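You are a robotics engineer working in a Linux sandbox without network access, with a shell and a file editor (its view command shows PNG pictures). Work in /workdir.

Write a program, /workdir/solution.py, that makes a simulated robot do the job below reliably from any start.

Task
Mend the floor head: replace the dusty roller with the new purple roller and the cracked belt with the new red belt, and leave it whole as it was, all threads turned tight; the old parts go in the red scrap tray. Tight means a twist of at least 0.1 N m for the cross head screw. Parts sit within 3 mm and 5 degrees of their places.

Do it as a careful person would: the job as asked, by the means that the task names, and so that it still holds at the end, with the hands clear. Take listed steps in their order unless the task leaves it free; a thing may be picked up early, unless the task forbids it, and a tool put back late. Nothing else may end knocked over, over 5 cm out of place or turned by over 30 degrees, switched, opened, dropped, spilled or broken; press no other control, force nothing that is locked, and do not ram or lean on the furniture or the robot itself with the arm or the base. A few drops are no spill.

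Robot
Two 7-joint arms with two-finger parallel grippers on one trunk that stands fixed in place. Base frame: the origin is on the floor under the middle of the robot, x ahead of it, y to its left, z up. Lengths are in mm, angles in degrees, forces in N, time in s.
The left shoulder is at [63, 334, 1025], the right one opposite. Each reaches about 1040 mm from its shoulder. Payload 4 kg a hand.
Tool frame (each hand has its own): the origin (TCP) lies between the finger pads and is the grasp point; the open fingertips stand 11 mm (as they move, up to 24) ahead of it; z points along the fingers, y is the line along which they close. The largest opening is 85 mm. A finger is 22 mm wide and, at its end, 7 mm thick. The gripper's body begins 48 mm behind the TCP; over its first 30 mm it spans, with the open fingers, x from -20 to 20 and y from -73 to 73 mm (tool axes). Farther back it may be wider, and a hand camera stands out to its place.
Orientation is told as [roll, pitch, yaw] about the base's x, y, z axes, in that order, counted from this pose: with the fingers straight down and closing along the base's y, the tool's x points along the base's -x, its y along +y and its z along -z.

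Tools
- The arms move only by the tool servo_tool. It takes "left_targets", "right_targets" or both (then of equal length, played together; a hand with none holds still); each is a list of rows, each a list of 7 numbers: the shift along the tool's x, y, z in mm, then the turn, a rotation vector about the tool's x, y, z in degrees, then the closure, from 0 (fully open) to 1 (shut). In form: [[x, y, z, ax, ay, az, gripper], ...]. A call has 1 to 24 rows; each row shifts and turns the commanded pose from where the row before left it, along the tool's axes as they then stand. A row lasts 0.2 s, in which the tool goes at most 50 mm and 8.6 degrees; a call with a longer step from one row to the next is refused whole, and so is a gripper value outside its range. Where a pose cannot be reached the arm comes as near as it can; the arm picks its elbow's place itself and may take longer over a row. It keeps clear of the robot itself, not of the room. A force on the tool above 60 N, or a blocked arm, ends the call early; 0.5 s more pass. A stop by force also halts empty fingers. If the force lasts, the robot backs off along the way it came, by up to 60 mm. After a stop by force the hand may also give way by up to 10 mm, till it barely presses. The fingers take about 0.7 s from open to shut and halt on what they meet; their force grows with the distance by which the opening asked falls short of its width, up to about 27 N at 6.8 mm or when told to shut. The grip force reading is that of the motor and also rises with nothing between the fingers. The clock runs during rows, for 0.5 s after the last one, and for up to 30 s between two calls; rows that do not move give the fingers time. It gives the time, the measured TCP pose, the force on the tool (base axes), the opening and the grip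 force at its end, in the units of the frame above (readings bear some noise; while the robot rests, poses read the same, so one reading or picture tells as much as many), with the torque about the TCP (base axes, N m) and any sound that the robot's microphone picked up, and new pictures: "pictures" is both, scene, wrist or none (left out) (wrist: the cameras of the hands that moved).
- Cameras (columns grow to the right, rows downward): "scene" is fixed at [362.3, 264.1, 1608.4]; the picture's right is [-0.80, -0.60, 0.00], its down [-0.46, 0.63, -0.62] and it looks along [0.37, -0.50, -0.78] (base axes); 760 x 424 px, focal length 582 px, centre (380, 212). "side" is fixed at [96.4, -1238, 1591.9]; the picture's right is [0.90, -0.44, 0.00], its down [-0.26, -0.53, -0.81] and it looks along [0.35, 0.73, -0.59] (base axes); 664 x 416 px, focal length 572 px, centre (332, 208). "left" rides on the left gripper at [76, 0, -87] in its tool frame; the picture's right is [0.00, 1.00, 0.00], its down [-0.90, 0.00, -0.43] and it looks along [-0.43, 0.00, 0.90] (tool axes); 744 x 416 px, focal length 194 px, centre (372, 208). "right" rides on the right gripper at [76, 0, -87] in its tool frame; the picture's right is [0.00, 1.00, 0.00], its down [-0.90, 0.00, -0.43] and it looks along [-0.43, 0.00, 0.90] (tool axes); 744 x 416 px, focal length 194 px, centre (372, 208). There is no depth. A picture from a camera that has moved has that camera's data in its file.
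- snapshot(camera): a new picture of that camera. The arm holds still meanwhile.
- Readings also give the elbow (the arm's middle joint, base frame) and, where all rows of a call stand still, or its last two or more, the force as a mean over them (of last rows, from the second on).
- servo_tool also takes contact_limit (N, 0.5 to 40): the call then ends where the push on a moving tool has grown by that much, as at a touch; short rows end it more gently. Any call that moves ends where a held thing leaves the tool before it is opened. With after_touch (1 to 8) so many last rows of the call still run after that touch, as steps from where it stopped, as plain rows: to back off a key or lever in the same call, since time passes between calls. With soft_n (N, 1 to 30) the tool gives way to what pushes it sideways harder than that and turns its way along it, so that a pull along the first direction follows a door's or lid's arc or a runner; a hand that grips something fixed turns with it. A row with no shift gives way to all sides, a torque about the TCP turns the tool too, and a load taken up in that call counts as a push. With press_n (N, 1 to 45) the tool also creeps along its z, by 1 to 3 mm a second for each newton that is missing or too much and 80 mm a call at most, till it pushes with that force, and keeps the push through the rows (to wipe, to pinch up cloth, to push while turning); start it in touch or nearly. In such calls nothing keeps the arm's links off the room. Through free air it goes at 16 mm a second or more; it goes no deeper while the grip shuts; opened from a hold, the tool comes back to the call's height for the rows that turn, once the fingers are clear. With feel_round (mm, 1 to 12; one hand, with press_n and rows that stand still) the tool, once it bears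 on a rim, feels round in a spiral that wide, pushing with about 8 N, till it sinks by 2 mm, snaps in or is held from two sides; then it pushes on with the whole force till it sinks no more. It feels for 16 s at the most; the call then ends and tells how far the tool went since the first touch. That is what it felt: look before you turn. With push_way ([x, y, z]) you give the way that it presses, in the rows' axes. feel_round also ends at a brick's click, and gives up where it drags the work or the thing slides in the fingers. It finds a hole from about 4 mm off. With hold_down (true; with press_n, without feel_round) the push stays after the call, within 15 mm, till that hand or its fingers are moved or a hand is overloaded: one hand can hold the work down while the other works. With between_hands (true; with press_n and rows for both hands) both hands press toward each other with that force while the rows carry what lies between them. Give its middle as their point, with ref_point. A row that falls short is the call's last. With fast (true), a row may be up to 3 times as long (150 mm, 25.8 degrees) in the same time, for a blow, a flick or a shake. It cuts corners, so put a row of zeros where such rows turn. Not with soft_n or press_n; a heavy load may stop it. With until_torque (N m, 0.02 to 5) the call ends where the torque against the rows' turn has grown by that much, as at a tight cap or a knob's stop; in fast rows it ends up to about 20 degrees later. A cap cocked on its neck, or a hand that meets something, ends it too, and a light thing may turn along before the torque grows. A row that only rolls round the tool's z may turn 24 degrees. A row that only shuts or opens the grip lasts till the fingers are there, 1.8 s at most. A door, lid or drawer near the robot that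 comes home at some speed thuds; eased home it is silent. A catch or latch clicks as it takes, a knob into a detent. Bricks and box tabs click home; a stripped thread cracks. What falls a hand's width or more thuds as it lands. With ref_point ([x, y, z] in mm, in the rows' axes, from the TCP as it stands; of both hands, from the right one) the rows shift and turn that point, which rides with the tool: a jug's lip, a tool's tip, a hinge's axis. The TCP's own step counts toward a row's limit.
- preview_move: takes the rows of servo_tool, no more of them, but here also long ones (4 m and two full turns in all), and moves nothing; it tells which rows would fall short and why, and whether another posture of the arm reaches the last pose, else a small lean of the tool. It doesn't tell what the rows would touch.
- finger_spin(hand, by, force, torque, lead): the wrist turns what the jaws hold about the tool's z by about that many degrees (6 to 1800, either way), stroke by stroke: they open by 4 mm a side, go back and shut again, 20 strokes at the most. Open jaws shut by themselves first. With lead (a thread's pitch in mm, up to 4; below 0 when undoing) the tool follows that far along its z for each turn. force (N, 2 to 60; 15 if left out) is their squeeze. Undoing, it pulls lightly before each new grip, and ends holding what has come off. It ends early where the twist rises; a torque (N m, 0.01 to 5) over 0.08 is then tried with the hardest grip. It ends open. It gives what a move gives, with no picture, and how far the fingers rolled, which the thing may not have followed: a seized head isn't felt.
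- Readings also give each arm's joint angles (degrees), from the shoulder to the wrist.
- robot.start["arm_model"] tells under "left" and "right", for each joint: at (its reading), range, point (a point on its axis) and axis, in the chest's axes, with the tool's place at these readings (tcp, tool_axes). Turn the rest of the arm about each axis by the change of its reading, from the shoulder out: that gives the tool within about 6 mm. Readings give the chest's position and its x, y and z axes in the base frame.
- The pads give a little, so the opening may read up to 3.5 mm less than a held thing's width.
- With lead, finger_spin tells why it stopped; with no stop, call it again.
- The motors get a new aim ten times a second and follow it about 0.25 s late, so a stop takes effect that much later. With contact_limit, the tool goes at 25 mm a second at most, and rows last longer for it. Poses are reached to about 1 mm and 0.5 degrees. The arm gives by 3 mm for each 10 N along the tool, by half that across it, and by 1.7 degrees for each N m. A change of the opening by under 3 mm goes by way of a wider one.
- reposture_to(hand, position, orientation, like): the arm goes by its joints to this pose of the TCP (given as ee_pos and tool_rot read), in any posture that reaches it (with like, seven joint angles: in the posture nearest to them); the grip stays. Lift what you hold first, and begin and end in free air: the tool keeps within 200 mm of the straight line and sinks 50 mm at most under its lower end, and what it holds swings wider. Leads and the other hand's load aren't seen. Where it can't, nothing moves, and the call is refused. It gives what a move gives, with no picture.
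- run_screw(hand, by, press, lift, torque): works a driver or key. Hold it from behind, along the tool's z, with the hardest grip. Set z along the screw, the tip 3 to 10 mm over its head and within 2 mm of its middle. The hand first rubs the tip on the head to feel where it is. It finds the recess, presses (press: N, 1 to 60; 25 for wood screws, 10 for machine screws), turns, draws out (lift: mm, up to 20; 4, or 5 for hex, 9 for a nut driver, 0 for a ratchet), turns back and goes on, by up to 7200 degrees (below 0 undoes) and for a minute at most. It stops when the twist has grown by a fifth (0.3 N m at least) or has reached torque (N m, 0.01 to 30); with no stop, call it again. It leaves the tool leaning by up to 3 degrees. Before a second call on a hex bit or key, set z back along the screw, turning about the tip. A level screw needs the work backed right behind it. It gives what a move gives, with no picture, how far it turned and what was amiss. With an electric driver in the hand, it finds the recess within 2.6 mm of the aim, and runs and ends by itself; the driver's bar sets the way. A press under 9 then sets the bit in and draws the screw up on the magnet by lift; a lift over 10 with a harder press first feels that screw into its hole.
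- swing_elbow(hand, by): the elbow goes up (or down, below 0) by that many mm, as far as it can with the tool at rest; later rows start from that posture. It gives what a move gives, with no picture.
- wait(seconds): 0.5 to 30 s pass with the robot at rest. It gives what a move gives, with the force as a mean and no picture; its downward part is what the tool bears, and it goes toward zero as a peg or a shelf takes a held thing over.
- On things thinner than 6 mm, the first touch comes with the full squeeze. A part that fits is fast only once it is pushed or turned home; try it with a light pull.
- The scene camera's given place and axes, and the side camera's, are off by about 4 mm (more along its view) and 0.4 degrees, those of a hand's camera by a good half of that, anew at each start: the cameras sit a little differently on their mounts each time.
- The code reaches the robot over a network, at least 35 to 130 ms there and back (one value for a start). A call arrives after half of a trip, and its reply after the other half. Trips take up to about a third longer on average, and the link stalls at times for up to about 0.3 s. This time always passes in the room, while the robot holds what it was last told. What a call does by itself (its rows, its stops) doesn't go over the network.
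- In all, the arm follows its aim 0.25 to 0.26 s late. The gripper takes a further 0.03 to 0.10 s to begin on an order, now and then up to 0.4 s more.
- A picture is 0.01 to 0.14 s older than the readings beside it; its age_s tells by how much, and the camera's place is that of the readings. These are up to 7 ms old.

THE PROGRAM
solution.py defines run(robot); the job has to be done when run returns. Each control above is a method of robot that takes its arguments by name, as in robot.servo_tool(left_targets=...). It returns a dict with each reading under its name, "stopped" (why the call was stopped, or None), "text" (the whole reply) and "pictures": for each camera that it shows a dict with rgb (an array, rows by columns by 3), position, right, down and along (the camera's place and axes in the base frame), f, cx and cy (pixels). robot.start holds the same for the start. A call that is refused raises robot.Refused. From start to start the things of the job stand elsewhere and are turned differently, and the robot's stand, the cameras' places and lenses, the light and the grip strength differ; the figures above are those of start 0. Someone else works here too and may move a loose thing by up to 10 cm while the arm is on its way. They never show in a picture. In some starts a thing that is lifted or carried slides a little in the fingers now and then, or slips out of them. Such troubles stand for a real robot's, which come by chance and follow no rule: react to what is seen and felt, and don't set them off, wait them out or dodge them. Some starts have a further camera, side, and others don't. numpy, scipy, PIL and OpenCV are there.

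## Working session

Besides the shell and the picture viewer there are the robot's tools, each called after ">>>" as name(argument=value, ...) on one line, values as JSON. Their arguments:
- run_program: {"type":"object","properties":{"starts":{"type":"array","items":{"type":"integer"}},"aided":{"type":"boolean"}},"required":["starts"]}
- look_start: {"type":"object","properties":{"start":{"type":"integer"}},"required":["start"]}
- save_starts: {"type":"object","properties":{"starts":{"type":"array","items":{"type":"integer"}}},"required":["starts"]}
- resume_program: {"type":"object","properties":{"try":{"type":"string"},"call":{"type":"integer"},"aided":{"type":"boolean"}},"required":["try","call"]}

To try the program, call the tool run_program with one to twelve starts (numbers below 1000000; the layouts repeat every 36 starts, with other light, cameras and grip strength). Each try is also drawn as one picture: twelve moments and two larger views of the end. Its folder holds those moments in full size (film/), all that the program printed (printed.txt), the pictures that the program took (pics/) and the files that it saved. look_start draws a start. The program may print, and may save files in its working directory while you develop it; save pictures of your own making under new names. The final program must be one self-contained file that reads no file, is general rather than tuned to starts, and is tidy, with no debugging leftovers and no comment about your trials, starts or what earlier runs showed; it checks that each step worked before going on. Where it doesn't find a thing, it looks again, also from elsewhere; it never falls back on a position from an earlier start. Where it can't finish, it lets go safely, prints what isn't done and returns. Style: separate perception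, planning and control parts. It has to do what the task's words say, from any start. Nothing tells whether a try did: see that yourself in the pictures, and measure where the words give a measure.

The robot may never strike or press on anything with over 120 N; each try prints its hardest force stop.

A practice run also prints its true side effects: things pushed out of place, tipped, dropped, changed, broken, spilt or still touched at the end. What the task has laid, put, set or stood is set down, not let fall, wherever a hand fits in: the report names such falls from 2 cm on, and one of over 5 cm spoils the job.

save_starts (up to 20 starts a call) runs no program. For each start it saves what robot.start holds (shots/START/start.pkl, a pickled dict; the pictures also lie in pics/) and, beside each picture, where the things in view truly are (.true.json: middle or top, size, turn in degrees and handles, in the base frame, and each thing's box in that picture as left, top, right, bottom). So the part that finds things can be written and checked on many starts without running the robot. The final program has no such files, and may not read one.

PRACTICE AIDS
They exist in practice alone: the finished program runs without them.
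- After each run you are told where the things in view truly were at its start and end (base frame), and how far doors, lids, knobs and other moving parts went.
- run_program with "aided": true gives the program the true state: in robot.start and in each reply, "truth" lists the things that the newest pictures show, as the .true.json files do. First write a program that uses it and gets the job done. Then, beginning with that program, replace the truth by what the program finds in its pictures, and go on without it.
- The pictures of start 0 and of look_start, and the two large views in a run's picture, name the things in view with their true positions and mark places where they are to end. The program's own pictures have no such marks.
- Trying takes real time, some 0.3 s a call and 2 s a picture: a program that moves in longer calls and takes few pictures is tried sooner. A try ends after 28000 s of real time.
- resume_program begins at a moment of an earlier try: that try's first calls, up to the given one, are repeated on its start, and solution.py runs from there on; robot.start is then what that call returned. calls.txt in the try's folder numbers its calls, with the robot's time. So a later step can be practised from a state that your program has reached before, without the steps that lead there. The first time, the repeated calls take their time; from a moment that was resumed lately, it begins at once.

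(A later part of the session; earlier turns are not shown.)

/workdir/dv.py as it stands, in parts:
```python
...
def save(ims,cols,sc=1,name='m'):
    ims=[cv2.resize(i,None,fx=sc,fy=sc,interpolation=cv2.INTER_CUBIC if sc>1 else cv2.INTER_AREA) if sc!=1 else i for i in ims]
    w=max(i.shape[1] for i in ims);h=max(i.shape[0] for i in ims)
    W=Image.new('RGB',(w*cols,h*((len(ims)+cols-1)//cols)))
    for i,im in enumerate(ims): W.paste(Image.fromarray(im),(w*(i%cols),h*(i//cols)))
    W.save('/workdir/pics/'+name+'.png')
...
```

```bash
cd /workdir && for s in 67 59 52; do echo == $s; awk '/STEP 3 /{f=1} /STEP 4 /{f=0} /STEP 12 /{f=1} /STEP 13 /{f=0} f' runs/064_start$s/log.txt | grep -v "VIEW\|^TIP" | grep " 82[0-9]\.\| 83[0-9]\.\| 82[0-9],\| 81[0-9]\.\|STEP" | cut -c1-135 | head -60; done
```

```text
== 67
STEP 3 take off the sole plate call 92 t 183.3 real 267
95 r 21  822.8,-459.4,948.4   0.1,-56,0 F -0.1,-0.9,-2.5 M 0.01,0.01,-0.03 w 41.7  J -37,51,-42,87,-57,-12,-91
96 r 3 c 824.4,-461.1,941.8   0.2,-56,0 F -0.4,0.6,-2.8 M 0,0.02,0 w 41.7  J -38,52,-43,87,-56,-13,-92
97 r 4 c 823.7,-460.2,933.4   0.2,-56,0 F 0.5,-0.8,-2.9 M 0,0.02,-0.02 w 41.7  J -39,54,-44,87,-54,-15,-93
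98 r 19 c 823.5,-461.7,918.7   0.3,-55.9,-0.1 F -0.1,0.8,-3.7 M 0.04,-0.02,-0.02 w 41.7 row 6: touch J -40,56,-46,88,-50,-17,-94
99 r 6  823.3,-462.1,951.9   0.2,-56,0 F -0.2,0.6,-3.2 M 0.03,0.03,-0.02 w 41.7  J -37,50,-40,87,-59,-11,-91
102 r 21  824.7,-461.9,950.6   0.4,-56.4,-0.3 F 0.3,-0.6,-3.2 M 0,-0.01,-0.02 w 41.7  J -38,51,-42,87,-57,-12,-92
103 r 4 c 826.3,-461,942   0.4,-56.3,-0.3 F 0.5,0.6,-2.7 M 0.01,0.03,-0.01 w 41.7  J -38,52,-43,87,-55,-13,-93
104 r 4 c 826,-460.1,933.9   0.4,-56.3,-0.3 F 0.4,0.1,-3.6 M 0.04,0.02,0.01 w 41.7  J -39,54,-45,87,-53,-15,-93
105 r 19 c 826,-460,932.5   0.3,-56.3,-0.2 F 0,-0.5,-1.7 M -0.05,0.03,-0.05 w 41.7 row 3: touch J -39,54,-45,87,-53,-15,-93
106 r 5  825.9,-460.6,949.5   0.4,-56.4,-0.3 F 0,-0.3,-3.1 M 0,0.02,0.01 w 41.7  J -37,51,-42,87,-57,-12,-92
109 r 21  823,-461.8,951.4   -0.2,-54.3,0.3 F -0.1,0.3,-2.7 M -0.03,0.04,0.01 w 41.7  J -34,48,-35,86,-71,-8,-82
110 r 3 c 822,-459.2,946.3   -0.2,-54.3,0.3 F -0.6,0.2,-4.3 M -0.03,0.01,0.01 w 41.7  J -35,49,-38,86,-68,-10,-84
111 r 4 c 822.5,-459.9,937.7   -0.1,-54.3,0.2 F 0,0.2,-3.5 M 0.04,-0.01,0.03 w 41.7  J -36,51,-40,86,-64,-12,-85
112 r 19 c 821.3,-460.5,933.6   -0.2,-54.2,0.3 F -0.5,-0.4,-3.4 M 0.02,-0.09,0.02 w 41.7 row 3: touch J -37,52,-41,86,-63,-12,-86
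113 r 5  821.1,-461.1,955   -0.2,-54.3,0.3 F 0.1,0.3,-4.1 M 0.01,0,-0.02 w 41.7  J -34,47,-35,86,-71,-8,-82
116 r 21  824.8,-460.5,958.3   0,-52.5,0 F -0.2,0,-3.2 M 0.03,0.02,0.01 w 41.7  J -36,49,-40,83,-94,-12,-57
117 r 4 c 823.1,-458.7,948.2   0.1,-52.5,0 F 0.6,-0.1,-3.2 M 0,0.02,0.03 w 41.7  J -34,49,-37,84,-88,-10,-64
118 r 3 c 824.5,-457.7,940.6   0.1,-52.5,0 F -0.3,-0.3,-3.7 M 0.01,0.03,0.01 w 41.7  J -34,49,-36,84,-84,-10,-68
119 r 19 c 824.7,-456.2,939.8   0,-52.5,0.1 F -1.5,-0.2,-2.2 M 0.03,0.03,0.02 w 41.7 row 2: touch J -34,49,-36,84,-83,-10,-69
120 r 5  825.3,-458.7,956.5   0.1,-52.5,0 F -0.1,-1,-2.7 M -0.02,0,-0.01 w 41.7  J -35,49,-39,83,-94,-11,-58
123 r 21  824.4,-463.5,961.6   0.3,-51.5,-0.2 F -0.3,-0.1,-3.7 M 0.01,0.02,-0.01 w 41.7  J -37,50,-43,82,-101,-15,-48
124 r 4 c 825.2,-462.5,951.7   0.3,-51.6,-0.1 F 0,-0.4,-3.6 M -0.01,0.03,0.02 w 41.7  J -36,50,-40,82,-99,-13,-52
125 r 3 c 826.2,-463.5,943.4   0.3,-51.6,-0.1 F 0,-0.1,-2.6 M 0.01,0.03,0.02 w 41.7  J -35,50,-40,82,-96,-12,-55
126 r 19 c 825.2,-462.5,934.8   0.4,-51.6,-0.2 F -0.1,-0.2,-3 M 0.03,0.01,0.02 w 41.7 row 4: touch J -34,50,-36,83,-92,-10,-60
127 r 6  823.7,-462.1,960.5   0.3,-51.6,-0.1 F 0,-0.1,-3.2 M -0.02,0.04,0.03 w 41.7  J -37,50,-43,82,-100,-15,-49
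130 r 21  828.7,-459.2,958.6   0.3,-51.8,-0.1 F 0.3,-0.5,-3.2 M -0.02,0.02,0.01 w 41.7  J -13,42,0,82,-74,11,-97
131 r 3 c 828.3,-462.1,953.1   0.4,-51.8,-0.2 F -1,-0.2,-3.7 M 0.01,0.02,0.02 w 41.7  J -15,43,-1,83,-75,11,-95
132 r 4 c 829.3,-459.9,944.9   0.4,-51.8,-0.2 F -0.3,-0.4,-2.3 M 0.01,0.01,0 w 41.7  J -16,44,-4,83,-77,9,-91
133 r 19 c 828.3,-459.7,940.5   0.4,-51.8,-0.2 F -0.3,-0.1,-1.9 M 0.02,0.04,-0.01 w 41.7 row 4: touch J -18,44,-6,83,-79,7,-89
134 r 5  828.8,-461.8,960.7   0.3,-51.8,-0.2 F 0,0.6,-4.3 M -0.05,0,-0.05 w 41.7  J -13,42,1,82,-73,12,-98
137 r 21  820.4,-461.3,960.7   0.2,-51.5,0 F 0.2,1,-2.7 M 0.02,-0.02,-0.04 w 41.7  J -14,41,0,84,-72,11,-98
138 r 4 c 821.8,-461.3,951.7   0.1,-51.4,-0.1 F -0.4,-0.4,-2.9 M 0,0.01,-0.01 w 41.7  J -16,42,-3,84,-74,9,-95
139 r 3 c 821.8,-460.4,944.4   0.2,-51.4,-0.1 F 0.5,0.8,-3.3 M -0.01,0.02,0.01 w 41.7  J -18,43,-6,84,-76,7,-91
140 r 19 c 822.3,-460.4,928.5   -0.2,-51.8,0.1 F 3.4,-1.4,-6.7 M 0.3,-0.97,0.17 w 41.7 row 7: touch J -28,47,-25,85,-77,-3,-82
141 r 7  821.9,-460.4,963.6   -0.4,-51.5,0.3 F -0.6,0.4,-3.1 M -0.01,0.02,0.03 w 41.7  J -13,41,1,84,-72,12,-99
142 r 0 s 821.9,-460.4,963.5   -0.3,-51.5,0.3 F 0.2,0.2,-3.1 M 0,0.01,0 w 41.7  J -13,41,1,84,-72,12,-99
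146 r 21  827,-461.1,961.6   0,-51.2,0.1 F -0.5,0.8,-2.5 M 0.03,0.03,-0.01 w 41.7  J -36,50,-42,81,-104,-15,-46
147 r 4 c 824.3,-460.9,953.4   0,-51.1,0.1 F -0.1,0.2,-3.2 M 0.01,0,0.01 w 41.7  J -35,49,-40,82,-102,-13,-49
148 r 4 c 826.1,-460.4,944.4   0,-51.1,0.1 F 0.6,0,-3.2 M -0.01,0.02,-0.01 w 41.7  J -34,50,-37,82,-100,-11,-52
149 r 19 c 824.2,-460.2,876.7   -0.3,-51.3,0.3 F 0.1,0.4,-1.2 M -0.02,0,-0.03 w 41.7 row 19: touch J -36,58,-42,85,-61,-15,-85
150 r 1  824.2,-460.2,876.9   -0.3,-51.3,0.3 F 0.1,0.4,0.9 M -0.02,0,0.02 w 72.5  J -36,58,-42,85,-61,-15,-85
STEP 12 put the screwdriver back call 448 t 869.9 real 1038
451 r 21  822.4,-460.1,954.4   -0.6,-55.8,0.3 F -0.4,0.1,-3.4 M 0.01,0.03,-0.04 w 42.0  J -33,47,-33,87,-49,-8,-105
452 r 4 c 823.9,-460.3,943.6   -0.5,-55.7,0.3 F -0.3,0.1,-2.7 M -0.02,0.01,0.03 w 42.0  J -34,49,-35,87,-47,-9,-105
453 r 3 c 823.5,-460.6,936.7   -0.5,-55.7,0.2 F 0.2,0.6,-2.9 M -0.01,0,-0.01 w 42.0  J -35,50,-36,87,-46,-11,-105
454 r 19 c 823.6,-460.9,868   -0.2,-56.1,0 F -0.7,0.5,-1.2 M 0.01,0.05,-0.04 w 42.0  J -39,61,-45,89,-34,-20,-107
455 r 1  824.3,-460.5,866.8   -0.2,-56.1,0 F 0.6,-0.5,-0.4 M 0.01,0.02,0.02 w 72.4  J -39,62,-45,89,-34,-20,-107
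== 59
STEP 3 take off the sole plate call 92 t 196.1 real 319
95 r 21  823.2,-461.3,950.4   0.6,-55.5,-0.5 F 0.1,0.8,-2.4 M 0,0.04,0.01 w 41.8  J -35,49,-36,86,-57,-8,-96
96 r 4 c 823.6,-462.3,941.1   0.6,-55.5,-0.5 F 1.3,-0.6,-3.4 M 0.01,0.02,-0.02 w 41.8  J -36,50,-38,87,-54,-10,-96
97 r 3 c 823.2,-461.6,934   0.6,-55.5,-0.5 F -0.6,1,-2.4 M -0.01,0.06,-0.01 w 41.8  J -37,52,-40,87,-53,-12,-97
98 r 19 c 823.5,-461.6,918.5   0.8,-55.5,-0.6 F 0.1,0.9,-3.2 M -0.04,0.08,-0.05 w 41.8 row 7: touch J -38,54,-43,87,-49,-14,-97
99 r 7  824,-461.5,952   0.6,-55.4,-0.5 F -0.7,-0.8,-3.5 M -0.02,-0.03,0.02 w 41.8  J -34,48,-35,86,-57,-8,-96
102 r 21  824.4,-462.8,949.2   -0.3,-55.6,0.2 F 0.2,-0.1,-2.4 M 0.03,-0.02,0.05 w 41.8  J -35,49,-36,86,-57,-9,-95
103 r 3 c 826.5,-460.9,942.5   -0.3,-55.5,0.1 F -0.4,-0.2,-3.6 M 0.01,0.01,0.04 w 41.8  J -35,50,-38,86,-55,-10,-95
104 r 4 c 825.7,-459.9,933.6   -0.3,-55.6,0.2 F 0.4,-0.2,-3.4 M -0.03,0.1,-0.04 w 41.8  J -36,52,-40,87,-53,-12,-96
105 r 19 c 825.5,-460.1,923.4   -0.3,-55.5,0.2 F 0.2,-0.6,-3.2 M -0.03,0,-0.04 w 41.8 row 5: touch J -37,54,-42,87,-51,-14,-97
106 r 6  824.6,-462.3,949.8   -0.3,-55.6,0.2 F -0.2,-0.6,-2.8 M 0.02,0.02,-0.03 w 41.8  J -35,49,-36,86,-57,-9,-95
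109 r 21  819.8,-463,949.4   0.1,-55.8,-0.2 F 0.3,-0.1,-2.7 M -0.03,0.04,-0.04 w 41.8  J -37,50,-39,87,-55,-11,-96
110 r 3 c 821.4,-460.7,941.9   0.2,-55.8,-0.2 F 0.1,0.5,-3.8 M 0.01,0.01,-0.05 w 41.8  J -37,51,-40,87,-53,-12,-96
111 r 4 c 821.6,-462.5,934.5   0.2,-55.8,-0.3 F -0.6,0.2,-2.9 M -0.01,0.02,0.04 w 41.8  J -38,52,-42,88,-52,-13,-96
112 r 19 c 821.3,-461.2,865.7   0.2,-55.9,-0.1 F 1.4,1.8,1 M 0.12,-0.06,0.06 w 41.8  J -41,63,-50,89,-38,-22,-100
113 r 1  821.5,-461.2,865.8   0.2,-55.8,-0.2 F -0.2,-0.8,0.2 M -0.01,-0.02,-0.02 w 71.6  J -41,63,-49,89,-39,-22,-100
STEP 12 put the screwdriver back call 443 t 921.7 real 1179
446 r 21  823.3,-459.9,959.7   -1.1,-55.9,0.9 F 0.7,-0.2,-3.2 M -0.02,0.01,-0.03 w 41.9  J -32,46,-31,87,-49,-7,-106
447 r 4 c 821.7,-461.4,951.4   -1.1,-55.8,0.8 F 0.5,0,-4.1 M 0.04,0,0.04 w 41.9  J -33,48,-34,87,-48,-8,-106
448 r 4 c 822.1,-461,942.1   -1.1,-55.8,0.8 F 1.1,0.1,-3 M 0.01,0.01,-0.01 w 41.9  J -34,49,-35,88,-46,-10,-106
449 r 19 c 823,-460.2,927.7   -1,-55.8,0.8 F 0.8,0.6,-2.4 M 0.04,0.01,-0.05 w 41.9 row 6: touch J -35,52,-38,88,-44,-12,-106
450 r 7  822.2,-459.9,961.5   -1.1,-55.9,0.9 F 0,-0.4,-3.5 M 0.06,0.02,-0.02 w 41.9  J -32,46,-31,87,-50,-7,-105
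453 r 21  824.2,-460.3,961   -0.4,-56,0.3 F 0,0.1,-2.5 M -0.03,0.04,-0.04 w 41.9  J -32,46,-31,86,-50,-6,-105
454 r 4 c 823,-461,950.6   -0.4,-55.9,0.3 F 0,1,-3.3 M 0.01,0.01,-0.02 w 41.9  J -34,48,-34,87,-48,-8,-105
455 r 3 c 823.7,-461,943.1   -0.4,-55.9,0.2 F 0.4,-0.1,-2.7 M -0.02,0.04,0.02 w 41.9  J -34,49,-35,87,-47,-10,-105
456 r 19 c 823.5,-461,932.2   -0.3,-55.7,0.2 F -0.4,-0.7,-4.6 M 0.02,-0.1,0.05 w 41.9 row 5: touch J -35,51,-37,87,-45,-11,-105
457 r 6  823.3,-460.9,960.8   -0.4,-55.9,0.3 F -0.1,-0.1,-3.9 M -0.03,0.05,0 w 41.9  J -32,47,-32,87,-50,-6,-105
460 r 21  820.3,-459.4,961   -0.4,-56,0.3 F -0.3,0.3,-2.8 M 0.01,0.05,-0.06 w 41.9  J -33,46,-33,87,-49,-7,-105
461 r 4 c 819.6,-462,950.7   -0.4,-55.9,0.2 F 0.4,-0.3,-2.5 M -0.01,0.02,0.01 w 41.9  J -35,48,-35,88,-48,-9,-105
462 r 4 c 819.4,-461,942.2   -0.4,-55.9,0.2 F 0.3,-0.6,-3.1 M 0.01,0.01,0.02 w 41.9  J -35,49,-37,88,-46,-10,-105
463 r 19 c 819.9,-460.8,875.1   -0.6,-56.1,0.5 F 0.7,0.4,-1.3 M 0.1,-0.01,0.01 w 41.9 row 19: touch J -39,60,-45,90,-35,-20,-107
464 r 1  820,-460.8,875.2   -0.7,-56.1,0.5 F 0.1,0,0.9 M -0.02,-0.01,-0.02 w 72.8  J -39,60,-45,90,-35,-20,-106
== 52
STEP 3 take off the sole plate call 139 t 299.3 real 432
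142 r 21  822.9,-461.7,951.2   0.1,-55.6,0 F 0.2,0.3,-2.6 M -0.03,0.02,0.02 w 41.8  J 14,52,52,89,-114,42,-83
143 r 4 c 824.4,-456.5,943   0.1,-55.6,0 F -0.1,0.1,-2.4 M 0,0.04,0.02 w 41.8  J 14,52,51,89,-115,42,-82
144 r 4 c 824.5,-460.3,934.8   0.1,-55.6,-0.1 F 0.3,-0.2,-3.1 M 0.01,0.01,-0.02 w 41.8  J 14,53,51,89,-117,42,-81
145 r 19 c 825.3,-460,934.6   0.2,-55.6,-0.1 F -0.5,0.5,-2.4 M 0.03,0.04,0 w 41.8 row 3: touch J 13,53,51,89,-116,42,-81
146 r 5  824.3,-459.8,950.8   0.1,-55.6,0 F 0.7,0.1,-3.4 M -0.02,0.01,-0.02 w 41.8  J 13,51,51,89,-113,41,-83
149 r 21  829,-457.9,957.7   0,-54,0.1 F -0.2,0.2,-3.1 M 0,0.04,0.01 w 41.8  J 12,50,49,86,-107,39,-88
150 r 4 c 824.3,-459.5,945.1   0,-54,0.1 F 0.8,0.3,-3.2 M -0.01,0.04,0.02 w 41.8  J 12,51,48,88,-110,39,-85
151 r 3 c 826,-460.2,939   0,-54,0.1 F 0.5,-1.1,-2.5 M 0.04,-0.01,-0.02 w 41.8  J 12,51,48,87,-111,39,-84
152 r 19 c 825.3,-459.9,929.4   0,-53.8,0.1 F -0.9,-1.1,-1.8 M 0.01,0.08,-0.02 w 41.8 row 4: touch J 12,52,47,88,-112,39,-83
153 r 6  825.2,-460.5,955.1   0,-54.1,0.1 F 1.3,0,-4 M -0.01,-0.01,0.05 w 41.8  J 12,50,48,87,-107,39,-87
156 r 21  822.5,-458.3,957.2   0,-54,0.1 F 0.3,-0.3,-3.4 M 0.03,0.06,0.03 w 41.8  J 12,49,47,87,-107,38,-86
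157 r 4 c 822.2,-460.2,944.9   0,-54,0.1 F -0.1,-1.5,-4.1 M 0.01,0.02,0.02 w 41.8  J 11,50,47,88,-110,38,-84
158 r 3 c 822.5,-459.2,938.3   0,-54,0.1 F -0.6,-0.3,-2.4 M 0,0.04,0.01 w 41.8  J 11,51,46,88,-111,38,-83
159 r 19 c 822.3,-459.7,870.7   0.1,-54.1,0 F -0.2,-1.1,-3.4 M -0.15,-0.02,-0.01 w 41.8  J 11,58,46,90,-124,41,-73
160 r 1  822,-459.3,871.1   0.1,-54.1,0 F 0.4,0.5,-0.5 M -0.02,0,-0.02 w 72.6  J 11,58,46,90,-124,41,-73
STEP 12 put the screwdriver back call 472 t 953.2 real 1120
475 r 21  822.4,-460.2,957.8   0.1,-52.4,-0.1 F 0.4,0.2,-3.1 M -0.04,0.02,0.02 w 41.9  J 12,49,49,86,-103,39,-92
476 r 4 c 824,-458.2,947.8   0.2,-52.4,-0.1 F 0.4,-0.4,-2.6 M 0,-0.01,0 w 41.9  J 12,50,48,86,-105,39,-90
477 r 3 c 822.6,-458.4,941   0.2,-52.4,-0.1 F 0.6,0.2,-3.2 M 0.01,0,0.02 w 41.9  J 12,51,48,87,-106,39,-89
478 r 19 c 823.2,-460.2,871.6   0.2,-52.7,-0.2 F 0.1,0.3,-1.6 M 0,0.02,-0.02 w 41.9 row 19: touch J 12,58,48,89,-120,41,-78
479 r 1  823.2,-460.5,871.8   0.3,-52.7,-0.2 F 0,-0.4,-0.4 M 0.02,-0.01,-0.03 w 72.4  J 12,58,48,89,-120,41,-78
```

```bash
cd /workdir && grep -n "DRIVER" src/b_shapes.py | head -30; grep -n -A48 "^def driver_in_fingers" src/c_perception.py; grep -n -B1 -A12 "^def driver_grasps" src/d_planning.py
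```

```text
81:DRIVER_TIP = np.array([0.0, 0.0, -136.0])
83:DRIVER_BAR = np.array([0.0, 0.0, -34.0])
131:DRIVER = Kind(
137:DRIVER_STAND = box((-35, 35), (-50, 50), (-142, -72))
339:def driver_in_fingers(view, pose):
340-    """The held driver's pose, or None: its body tells how deep it sits in the fingers, its bit how it leans."""
341-    for depths in ((0, -6, 6, 12), (0,)):
342-        body = max((fit([view], DRIVER, pose @ shift(z=depth), (0.1, 0.5, 6, 0, 0, 0)) for depth in depths), key=merit)
343-        pose = aimed_by_bit(view, body.pose)
344-        if pose is None:
345-            break
346-    return pose
347-
348-
349-def bare_table(views, points, blockers):
350-    """Which points on the table are free of wood, mats and the like in at least one view."""
351-    bare = np.zeros(points.shape[:2], bool)
352-    for view in views:
353-        rgb = sample(view.rgb, view.project(points))
354-        tint = np.ptp(rgb, axis=2)
355-        plain = (tint < 0.25 * rgb.max(2)) | (rgb[..., 1] - rgb.min(2) < 0.25 * tint)
356-        bare |= plain & view.shows(points.reshape(-1, 3), blockers).reshape(bare.shape)
357-    return ndimage.binary_opening(bare)
358-
359-
325-
326:def driver_grasps(_):
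327-    return [Grasp(turn(y=-55) @ DOWN @ shift(z=-6), 70, 42, 0)]
328-
329-
```

```bash
cd /workdir && sed -n 300,347p src/c_perception.py; sed -n 78,86p src/b_shapes.py; sed -n 129,138p src/b_shapes.py; cat t20.py | head -50; cat h.py
```

```text
    if last is not None and kind is not PLATE and not fallen:
        fits.append(fit(views, kind, last, (10, 10, 10, 3, 3 * (kind is not ROLLER), 5), blockers))
    found = max(filter(convincing, fits), key=merit, default=None)
    if found is None:
        return None
    if kind is DRIVER:
        return fit(views, kind, shift(*place(found.pose)), (10, 10, 5, 0, 0, 0), blockers).pose
    if kind is COVER and found.pose[2, 2] < 0.8:
        return toppled(views, found.pose, blockers)
    return rolled(views, found.pose) if kind is ROLLER else found.pose


def still_there(view, kind, pose, table, blockers):
    """Whether a view shows a thing at a pose, and not better anywhere else."""
    here = fit([view], kind, pose, (1.5, 1.5, 1.5, 0, 0, 0), blockers, reach=4)
    elsewhere = search([view], kind, [table], blockers, pose)
    if convincing(elsewhere) and apart(elsewhere.pose, pose)[0] > 15 and merit(elsewhere) > 1.3 * merit(here):
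        return False
    return here.share > 0.35


def in_fingers(view, holder):
    """The fit of a held thing. It may have slid and swung between the pads; a pinched one may also sit askew."""
    kind, pads = holder.load.kind, holder.pose @ shift(z=FINGERTIP - 6)
    grip = inv(pads) @ holder.load_pose
    held = kind._replace(shape=[Patch(colour, [apply(grip, part) for part in parts]) for colour, parts in kind.shape],
                         screens=moved(kind.screens, grip))
    sideways = float(view.hand is holder and kind is not PLATE)
    deep, askew = 3 * (kind is not PLATE), 3 * holder.pinching
    starts = ((0, 0), (-30, 0), (-12, 0), (12, 0), (30, 0), (0, -20), (0, -8), (0, 8), (0, 20))
    fits = [fit([view], held, pads @ shift(x=slide) @ turn(y=swing), (6, sideways, deep, askew, 5, askew))
            for slide, swing in starts if kind is not PLATE or not slide]
    best = max(fits, key=lambda found: merit(found) * (1.15 if found is fits[0] else 1))
    centred = shift(y=0 if holder.pinching else -(inv(pads) @ best.pose)[1, 3])
    if kind is ROLLER:
        grip = inv(best.pose) @ rolled([view], best.pose @ grip, flips=(0,))
    return best._replace(pose=best.pose @ centred @ grip)


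def driver_in_fingers(view, pose):
    """The held driver's pose, or None: its body tells how deep it sits in the fingers, its bit how it leans."""
    for depths in ((0, -6, 6, 12), (0,)):
        body = max((fit([view], DRIVER, pose @ shift(z=depth), (0.1, 0.5, 6, 0, 0, 0)) for depth in depths), key=merit)
        pose = aimed_by_bit(view, body.pose)
        if pose is None:
            break
    return pose

ROLLER_SEAT = shift(-38, 2.2, -20)
BELT_SEAT = shift(-9.5, 119, -20)
SCREW_HEADS = np.array([[8.0, -86, 8], [56, -72, 8], [56, 63, 8], [8, 80, 8]])
DRIVER_TIP = np.array([0.0, 0.0, -136.0])
BIT_POINT = 1.4
DRIVER_BAR = np.array([0.0, 0.0, -34.0])
ROLLER_MIDDLE = np.array([0.0, 13.0, 0.0])
ROLLER_WIDTH = 37.0
BELT_WIDTH = 9.0
    [box((-44, 44), (-4.5, 4.5), (-14, 14))],
    [shift(z=4.5) @ turn(x=90), shift(z=12.4) @ turn(y=6.3), shift(z=21)])
DRIVER = Kind(
    "screwdriver", "red",
    [Patch("red", [np.vstack([rounded(20, 20.3, 5.4, (-20, 81)), rounded(17, 17.3, 2, (-23, 84))])])],
    [],
    [box((-21, 21), (-21, 21), (-48, 84)), box((-3, 3), (-3, 3), (-136, -48))],
    [shift(z=142)])
DRIVER_STAND = box((-35, 35), (-50, 50), (-142, -72))
# The old parts have no telling colour; they show as what has changed since an earlier picture.
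from dv import *
import time
G={}; exec(src(*'abcd'),G); globals().update({k:v for k,v in G.items() if k[0]!='_'})
np.set_printoptions(precision=0)
def B(r,k):
    b=bench(G,r,k); b.fixtures=moved(HEAD.solids,b.head)+b.fixtures[6:]; return b
def show(b,K,f,n=2,pose=None):
    pose=b.pose(K) if pose is None else pose; t=time.time(); R=b.ranked(K,pose,f(pose))
    for g in R[:n]:
        T=pose@g.tool; P=approach(T,g.opening)
        print('   tip',apply(g.tool,(0,0,FINGERTIP)),'lean',lean_and_yaw(T)[0][:2],'yaw %.0f w %g cost %.1f gap %.1f room %.1f'%(lean_and_yaw(T)[1],g.width,g.cost,b.clearance(P,K),b.room_at(P[P[:,2]<b.table+22]).min(initial=4)),len(R),'%.1fs'%(time.time()-t))
    return R
if __name__=='__main__':
  for r,k in (('056_start52',1),('056_start53',8),('053_start60',3),('056_start48',8),('056_start61',8),('056_start55',1),('056_start50',8)):
    print(r); show(B(r,k),BELT,belt_grasps)
  for r in ('056_start51','056_start40','053_start38','053_start56'): print(r); show(B(r,7),ROLLER,roller_grasps,1)
  b=B('056_start56',4)
  for ang,z in ((-124.8,16.5),(140,15)):
    pose=shift(690,-88,720+z)@turn(x=ang); print('cover',ang)
    for i in range(4):
        b.note(COVER,pose); g=show(b,COVER,cover_grasps,1)[0]; grip=inv(g.tool)
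        if grip[2,2]<-.8: break
        pose=next(b.parking(COVER,grip)); print('  ->',place(pose),rotvec(pose))

def fresh(job,S):
    for h in (job.left,job.right): h.aim=h.pose; h.closure=1-min(h.width,85)/85
    if job.driver_home is not None: job.bench.fixtures=moved(HEAD.solids,job.bench.head)+moved([DRIVER_STAND],job.driver_home)
    return S
def fcover(job,S):
    fresh(job,S); job.bench.fallen.add(COVER.name); return S

def sinks(job,S):
    for o in ((0,0),(2,0),(0,-2),(-2,0),(0,2),(0,0)):
        note('OFFSET',o,job.sink_driver(*o)); job.right.shove(z=job.driver_home[2,3]+85-job.right.load_pose[2,3],pace=8)
    job.return_driver()
```

```bash
cd /workdir && grep -n "VIEW\|STEP" runs/067_start74/log.txt | head -40; ls runs/067_start74 | head -60
```

```text
1:STEP 0 find the floor head call 0 t 0.0 real 0
5:4 VIEW 0 right
7:6 VIEW 1 right
9:8 VIEW 2 right
12:10 VIEW 3 right
14:12 VIEW 4 right
16:14 VIEW 5 right
18:16 VIEW 6 right
20:18 VIEW 7 right
28:22 VIEW 8 left
30:24 VIEW 9 left
32:26 VIEW 10 left
34:28 VIEW 11 left
37:STEP 1 make room behind it call 30 t 74.9 real 108
39:32 VIEW 12 right
41:34 VIEW 13 right
43:STEP 2 undo the screws call 34 t 79.5 real 162
45:36 VIEW 14 right
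47:38 VIEW 15 right
51:42 VIEW 16 right
59:50 VIEW 17 right
72:61 VIEW 18 right
85:72 VIEW 19 right
98:83 VIEW 20 right
110:STEP 3 take off the sole plate call 92 t 200.3 real 328
112:94 VIEW 21 right
127:106 VIEW 22 right
132:110 VIEW 23 right
137:114 VIEW 24 right
142:118 VIEW 25 right
147:122 VIEW 26 right
152:126 VIEW 27 right
calls.txt
film
film.png
log.txt
pics
printed.txt
solution.py
state0.pkl
state1.pkl
state2.pkl
state3.pkl
v000.png
v001.png
v002.png
v003.png
v004.png
v005.png
v006.png
v007.png
v008.png
v009.png
v010.png
v011.png
v012.png
v013.png
v014.png
v015.png
v016.png
v017.png
v018.png
v019.png
v020.png
v021.png
v022.png
v023.png
v024.png
v025.png
v026.png
v027.png
views.pkl
```

```bash
cd /workdir && python -c "
from PIL import Image
ims=[Image.open('runs/067_start74/v%03d.png'%i) for i in (14,16,21,22)]
W,H=ims[0].size
o=Image.new('RGB',(2*W,2*H))
for i,m in enumerate(ims): o.paste(m,((i%2)*W,(i//2)*H))
o.save('/tmp/a.png')"; grep -n -A42 "^def aimed_by_bit" src/c_perception.py; cat dv.py; ls runs/067_start74/film
```

```text
282:def aimed_by_bit(view, pose):
283-    """Swing the held driver's pose about its grip till the bit is where it shows against the yellow cover."""
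284-    along, across = np.meshgrid(np.arange(-20, 24, 0.1), np.arange(-8, 8.1, 0.2), indexing="ij")
285-    rgb = sample(view.rgb, view.project(apply(pose, DRIVER_TIP + np.dstack([along, across, 0 * along]))))
286-    yellow = (rgb[..., 1] - rgb[..., 2]) / (rgb[..., 1] + 1)
287-    steel = yellow < 0.6 * np.percentile(yellow, 70)
288-    widths = steel.sum(1)
289-    full = np.median(widths[-50:])
290-    narrow = np.flatnonzero(widths < 9)
291-    if not 15 < full < 50 or not len(narrow):
292-        return None
293-    x, y = along[narrow[-1], 0] - BIT_POINT, across[narrow[-1]:][steel[narrow[-1]:]].mean()
294-    return pose @ turn(*np.degrees(np.array([-y, x]) / DRIVER_TIP[2]))
295-
296-
297-def locate(views, kind, table, blockers, last, fallen):
298-    """The pose of a thing that lies about, or None; last is where it was last known to be."""
299-    fits = [search(views, kind, [table], blockers, last, fallen)]
300-    if last is not None and kind is not PLATE and not fallen:
301-        fits.append(fit(views, kind, last, (10, 10, 10, 3, 3 * (kind is not ROLLER), 5), blockers))
302-    found = max(filter(convincing, fits), key=merit, default=None)
303-    if found is None:
304-        return None
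305-    if kind is DRIVER:
306-        return fit(views, kind, shift(*place(found.pose)), (10, 10, 5, 0, 0, 0), blockers).pose
307-    if kind is COVER and found.pose[2, 2] < 0.8:
308-        return toppled(views, found.pose, blockers)
309-    return rolled(views, found.pose) if kind is ROLLER else found.pose
310-
311-
312-def still_there(view, kind, pose, table, blockers):
313-    """Whether a view shows a thing at a pose, and not better anywhere else."""
314-    here = fit([view], kind, pose, (1.5, 1.5, 1.5, 0, 0, 0), blockers, reach=4)
315-    elsewhere = search([view], kind, [table], blockers, pose)
316-    if convincing(elsewhere) and apart(elsewhere.pose, pose)[0] > 15 and merit(elsewhere) > 1.3 * merit(here):
317-        return False
318-    return here.share > 0.35
319-
320-
321-def in_fingers(view, holder):
322-    """The fit of a held thing. It may have slid and swung between the pads; a pinched one may also sit askew."""
323-    kind, pads = holder.load.kind, holder.pose @ shift(z=FINGERTIP - 6)
324-    grip = inv(pads) @ holder.load_pose
import pickle, numpy as np, cv2
from PIL import Image
def loadv(s,run='031'): return pickle.load(open(f'/workdir/runs/{run}_start{s}/views.pkl','rb'))
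def save(ims,cols,sc=1,name='m'):
    ims=[cv2.resize(i,None,fx=sc,fy=sc,interpolation=cv2.INTER_CUBIC if sc>1 else cv2.INTER_AREA) if sc!=1 else i for i in ims]
    w=max(i.shape[1] for i in ims);h=max(i.shape[0] for i in ims)
    W=Image.new('RGB',(w*cols,h*((len(ims)+cols-1)//cols)))
    for i,im in enumerate(ims): W.paste(Image.fromarray(im),(w*(i%cols),h*(i//cols)))
    W.save('/workdir/pics/'+name+'.png')
import glob
def src(*letters):
    return ''.join(open(glob.glob('/workdir/src/%s_*.py'%l)[0]).read() for l in letters)
class FH:
    def __init__(s): s.mount_fix=np.eye(4); s.base_fix=np.eye(4); s.pose=np.eye(4)
def mkviews(G,s,run='031'):
    V=loadv(s,run); H={'left':FH(),'right':FH()}; out={}
    for k,v in V.items():
        bl=[G['Box'](b.pose,b.half+2) for side,(T,w) in v['hands'].items() for b in G['moved'](G['hand_boxes'](w)[:(10 if side==v['side'] else None)],T)]
        out[k]=G['View'](v['pic'],H[v['side']],bl); out[k].raw=v['pic']['rgb']; out[k].truth=v['truth']; out[k].tool=v['hands'][v['side']][0]
    return out
def tru(V,n):
    for v in V.values():
        for t in v.truth:
            if t['name']==n: return t
def overlay(G,v,shape,pose,blockers=(),sc=3,pad=25,crop=True):
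    im=cv2.resize(v.raw,None,fx=sc,fy=sc,interpolation=cv2.INTER_CUBIC); allp=[]
    for p in shape:
        P,N=G['outline'](v,p.parts,pose,blockers)
        if not len(P): continue
        uv=v.project(G['apply'](pose,P)); e=G['edge_offsets'](v,p.colour,uv,N,3); allp.append(uv)
        for q,ee in zip(uv,e): cv2.circle(im,tuple(np.int32(np.round(((q+.5)*sc-.5)))),1 if sc>=3 else 0,(0,255,0) if abs(ee)<.6 else (0,255,255) if abs(ee)<1.2 else (255,255,255) if ee==ee else (0,0,255),-1)
    if not crop or not allp: return im if not crop else im[:10,:10]
    a=np.concatenate(allp); lo=np.maximum(a.min(0)-pad,0).astype(int)*sc; hi=(a.max(0)+pad).astype(int)*sc
    return im[lo[1]:hi[1],lo[0]:hi[0]]
np.set_printoptions(precision=2,suppress=True,linewidth=170)
def calib(G,s):
    V=mkviews(G,s); t=tru(V,'grey sole plate')['centre']; H={}
    for pre in ('','l_'): H[pre]=G['fit']([v for k,v in V.items() if k[:-1] in (pre+'s',pre+'c')],G['HEAD'],G['shift'](t[0],t[1]-5,780),[20,20,20,0,0,5],calibrate=True).pose
    return V,H
import json
def oldview(G,run,name,hand,w):
    d=json.load(open(f'/workdir/runs/{run}_start26/{name}.json')); d['rgb']=np.array(Image.open(f'/workdir/runs/{run}_start26/{name}.png').convert('RGB'))
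    t=G['turn']; T=G['shift'](*d['tcp'])@t(z=d['rot'][2])@t(y=d['rot'][1])@t(x=d['rot'][0])@G['DOWN']
    v=G['View'](d,hand,[G['Box'](b.pose,b.half+2) for b in G['moved'](G['hand_boxes'](w)[:10],T)]); v.raw=d['rgb']; v.truth=d['truth']; v.tool=T; return v
def runviews(G,run):
    d=glob.glob(f'/workdir/runs/{run}*')[0] if not glob.glob(f'/workdir/runs/{run}') else f'/workdir/runs/{run}'; f=open(d+'/views.pkl','rb'); out=[]
    while True:
        try: r=pickle.load(f)
        except EOFError: return out
        h=FH(); h.mount_fix=r['mount']; h.base_fix=r['base']; p=dict(r['pic'],rgb=cv2.imread(d+'/v%03d.png'%len(out))[...,::-1].copy())
        v=G['View'](p,h,[G['Box'](*b) for b in r['blockers']]); v.raw=p['rgb']; v.truth=r['truth']; v.r=r; v.tool=r['right']; out.append(v)
def wire(G,v,boxes,sc=2):
    im=cv2.resize(v.raw,None,fx=sc,fy=sc,interpolation=cv2.INTER_CUBIC)
    for b in boxes:
        uv=np.int32((v.project(G['corners'](b))+.5)*sc)
        for i in range(8):
            for k in (1,2,4):
                if not i&k: cv2.line(im,tuple(map(int,uv[i])),tuple(map(int,uv[i|k])),(0,255,0),1)
    return im
def bench(G,run,k):
    B=pickle.load(open(f'/workdir/runs/{run}/state{k}.pkl','rb'))['B']; K={k.name:k for k in list(G.values()) if isinstance(k,G['Kind'])}
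    b=G['Bench'](B['head']); vars(b).update(B,things={n:(K[n],p) for n,p in B['things'].items()},fixtures=[G['Box'](*x) for x in B['fixtures']]); return b
def plan(G,b,extra=()):
    im=cv2.resize(np.uint8(np.dstack([np.where(b.room>0,220,90)]*3)),None,fx=3,fy=3,interpolation=cv2.INTER_NEAREST)
    for s,c in [(s,(0,0,255)) for s in b.solids()]+[(s,(255,0,0)) for s in extra]:
        p=(G['apply'](np.linalg.inv(b.head),G['corners'](s))[:,:2]-G['MAP_CORNER'])[:,::-1]; cv2.polylines(im,[cv2.convexHull(np.int32(p))],True,c,1)
    return im
00_0s.png
01_18s.png
02_34s.png
03_64s.png
04_79s.png
05_108s.png
06_125s.png
07_150s.png
08_168s.png
09_198s.png
10_224s.png
11_257s.png
```

View /tmp/a.png

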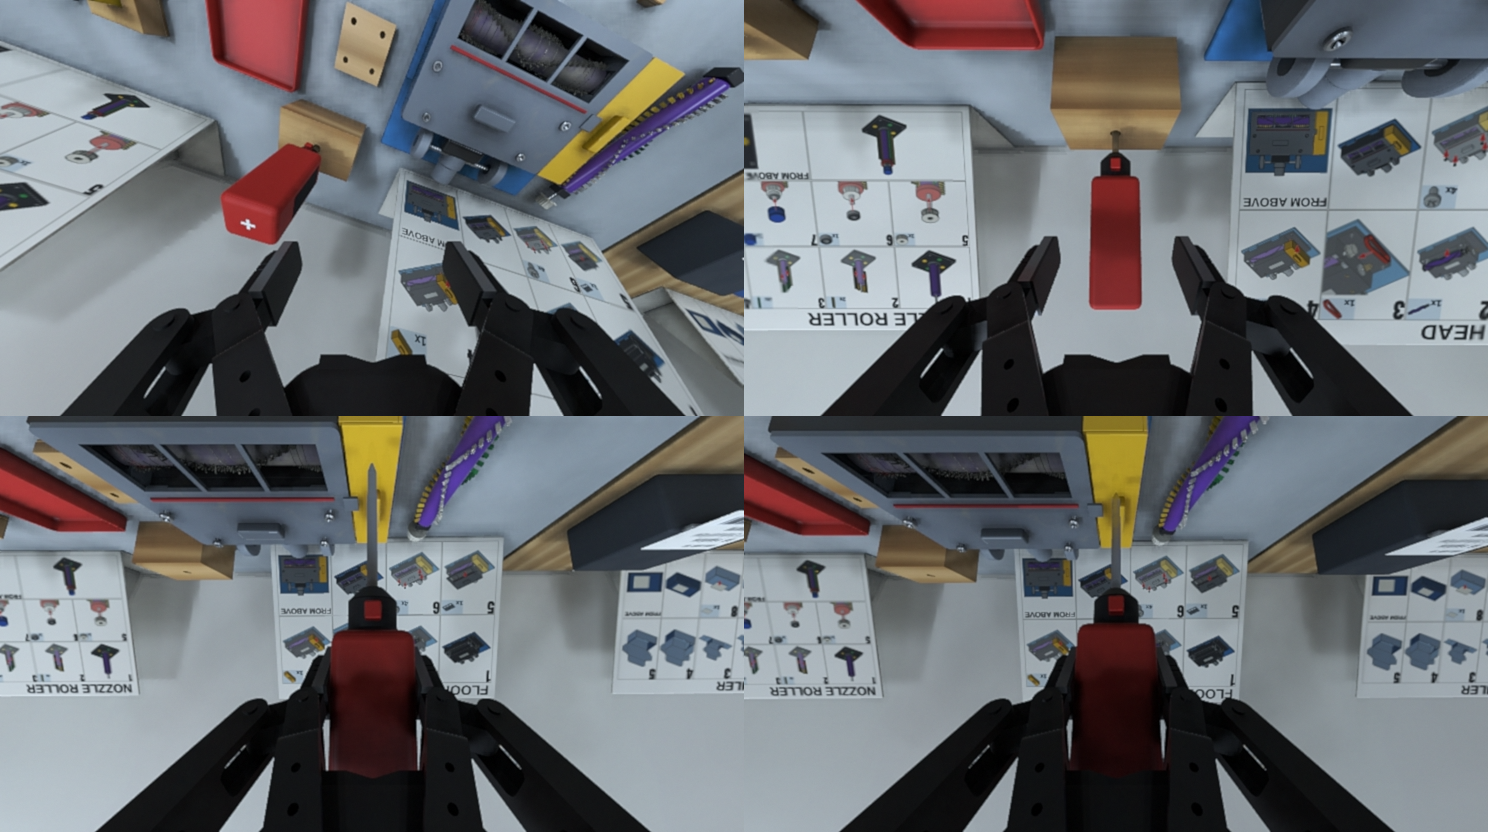

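```bash
cd /workdir && for d in runs/05[0-9]_* runs/06[0-4]_*; do awk -v d=$d '/STEP 3 /{f=1} /STEP 4 /{f=0} /STEP 12 /{f=1} /STEP 13 /{f=0} f&&/ r 1[89] c 8/{print d, $0} f&&/ pps 8[12]/{print d, "   SOFT", $0}' $d/log.txt 2>/dev/null; done | cut -c6-140 | awk '{ if ($0 ~ /SOFT/) print; else { split($6,a,","); if (a[3]<915 && a[3]>878) print; else if (a[3]<=878) ok++; else miss++ } } END {print ok, miss}'
```

```text
053_start37 472 r 19 c 822.8,-460.4,887.2   -0.3,-54.4,0.3 F 1.5,-0.3,-1.4 M -0.06,0.02,-0.02 w 42.0 row 19: touch
053_start38    SOFT 450 r 16 pps 826.1,-459.4,862.7   -0.7,-59.6,0.8 F -0.6,0.2,2.9 M 0.02,0,-0.01 w 42.0 
053_start45    SOFT 445 r 16 pps 822.8,-460.8,865.9   1,-56.4,-0.9 F -0.9,-1.1,0.7 M -0.12,0.12,-0.01 w 42.3 
056_start40 453 r 19 c 824.5,-460.1,896.4   -0.4,-57.1,0.3 F 0.6,1.7,-1 M -0.07,0.23,-0.1 w 42.2 row 12: touch J -38,57,-43,89,-34,-18,
056_start40    SOFT 454 r 16 pps 824.3,-459.2,867   -1.8,-56.6,1.4 F -1,0.4,2.8 M 0.03,-0.13,0.07 w 42.2  J -38,61,-44,89,-31,-21,-111
056_start44 98 r 19 c 822.6,-459.4,898.7   -0.1,-56.6,0.5 F -1.3,1.9,0.2 M -0.63,0.63,-0.34 w 42.2 row 11: touch J -41,59,-49,89,-43,-2
056_start44    SOFT 99 r 16 pps 823.7,-459.3,873.1   -2.4,-54.5,-0.1 F 1.2,1.5,-1.8 M 0.19,-0.13,0 w 42.2  J -38,60,-46,88,-45,-23,-98
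056_start48 435 r 19 c 822.7,-460.2,882.6   -0.7,-56.4,0.5 F 1.8,3.4,-2.5 M 0.11,-0.5,-0.05 w 42.0 row 16: touch J -38,58,-43,89,-33,-1
056_start48    SOFT 436 r 16 pps 821.8,-460.4,867.9   -0.5,-56.6,0.6 F 2.2,-0.2,0.4 M -0.01,0.12,0 w 42.0  J -39,61,-44,90,-30,-20,-111
056_start51 98 r 19 c 825.4,-459.1,882.3   -1.3,-55.7,0.4 F 0,-1.4,-3.7 M 0.01,-0.07,0.09 w 42.3 row 15: touch J -39,61,-48,88,-42,-22,
056_start51    SOFT 99 r 16 pps 829.1,-457.2,880.5   -2.3,-49.5,-0.5 F 2.3,-3.9,-0.5 M 0.01,-1.31,-0.03 w 42.3  J -26,52,-26,83,-68,-9,
056_start51    SOFT 107 r 16 pps 825.7,-459.3,866.8   -0.5,-50.8,0.5 F 0.9,-0.2,-0.4 M -0.07,-0.06,-0.04 w 42.3  J -34,57,-37,85,-57,-1
056_start55 470 r 19 c 824.8,-459.5,900.3   0.1,-56.3,-0.3 F -0.5,-0.9,-2.6 M -0.1,0.07,0.02 w 42.0 row 10: touch J -38,56,-42,88,-39,-
056_start55    SOFT 471 r 16 pps 824.2,-460.1,873.2   0.9,-56.1,-0.8 F -0.1,-0.2,-3.9 M 0.03,0.08,0 w 42.0  J -39,61,-45,89,-35,-19,-10
056_start61 98 r 19 c 823.5,-459.6,889.5   -0.7,-55.8,0.7 F -2.3,-0.5,1.7 M -0.92,0.57,-0.38 w 41.8 row 13: touch J -41,60,-49,88,-44,-
056_start61    SOFT 99 r 16 pps 815.8,-461.1,881.1   1.1,-67.5,-0.9 F -2.8,-1.5,0 M -0.11,0.62,-0.01 w 41.8  J -50,76,-64,96,-15,-36,-1
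064_start53    SOFT 468 r 16 pps 821,-459.7,874.4   0.3,-54.4,-0.1 F -1.1,-0.6,0.8 M -0.13,0.05,-0.01 w 42.0  J -38,59,-43,88,-40,-17,-
064_start57 438 r 19 c 824.3,-461.1,882.9   -0.1,-56.6,-0.2 F 0.9,1.3,-3.5 M 0.63,-0.24,0.32 w 42.0 row 15: touch J -38,59,-44,89,-34,-
064_start57    SOFT 439 r 16 pps 822.7,-460.7,867.3   0.5,-59.2,1.3 F -3.1,-0.9,3.7 M -0.09,0.05,0.04 w 42.0  J -43,65,-50,90,-25,-22,-
064_start64 98 r 19 c 820.8,-508.2,899.8   -1.4,-57.7,0.9 F -0.2,2.4,2.4 M -0.1,1.09,-0.15 w 42.2 row 11: touch J -45,61,-49,87,-39,-17
064_start64    SOFT 99 r 16 pps 828.8,-499.2,894.8   -10.1,-53.1,-4.1 F 2.6,2.1,2 M 1.3,-1.17,-0.02 w 42.2  J -28,53,-31,85,-58,-24,-10
064_start64 106 r 19 c 823.5,-509.6,902.4   -1.1,-52,0.4 F -2.1,-2.9,-4.2 M 0.1,-0.13,0.12 w 42.2 row 12: touch J -36,53,-32,82,-72,-4,
064_start64    SOFT 107 r 16 pps 822.5,-509.5,878.6   -0.2,-52.2,1.5 F -2,0,-2.7 M -0.02,0.18,0.01 w 42.2  J -40,58,-39,82,-64,-7,-78
064_start66    SOFT 99 r 16 pps 822.1,-509.7,867.4   -1.7,-57,1.5 F 0,0.9,-0.3 M 0.09,-0.02,0.01 w 42.1  J -45,64,-49,87,-35,-18,-99
064_start71 435 r 19 c 825.6,-461,914.2   -0.1,-51.6,0.3 F -0.4,2.5,-2.6 M -0.04,0.04,-0.07 w 42.1 row 10: touch J -29,50,-27,84,-70,-4
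064_start71    SOFT 436 r 16 pps 818.2,-461.7,901.3   -0.1,-55.1,0 F -3.8,0.3,-1.7 M -0.02,0.56,-0.02 w 42.1  J -40,58,-48,89,-49,-19,-
064_start71 443 r 19 c 823.2,-462,878.4   0.6,-53.3,-0.4 F 0,0.7,-2.3 M 0.05,-0.04,0.01 w 42.1 row 19: touch J -40,61,-48,87,-54,-19,-8
43 26
```

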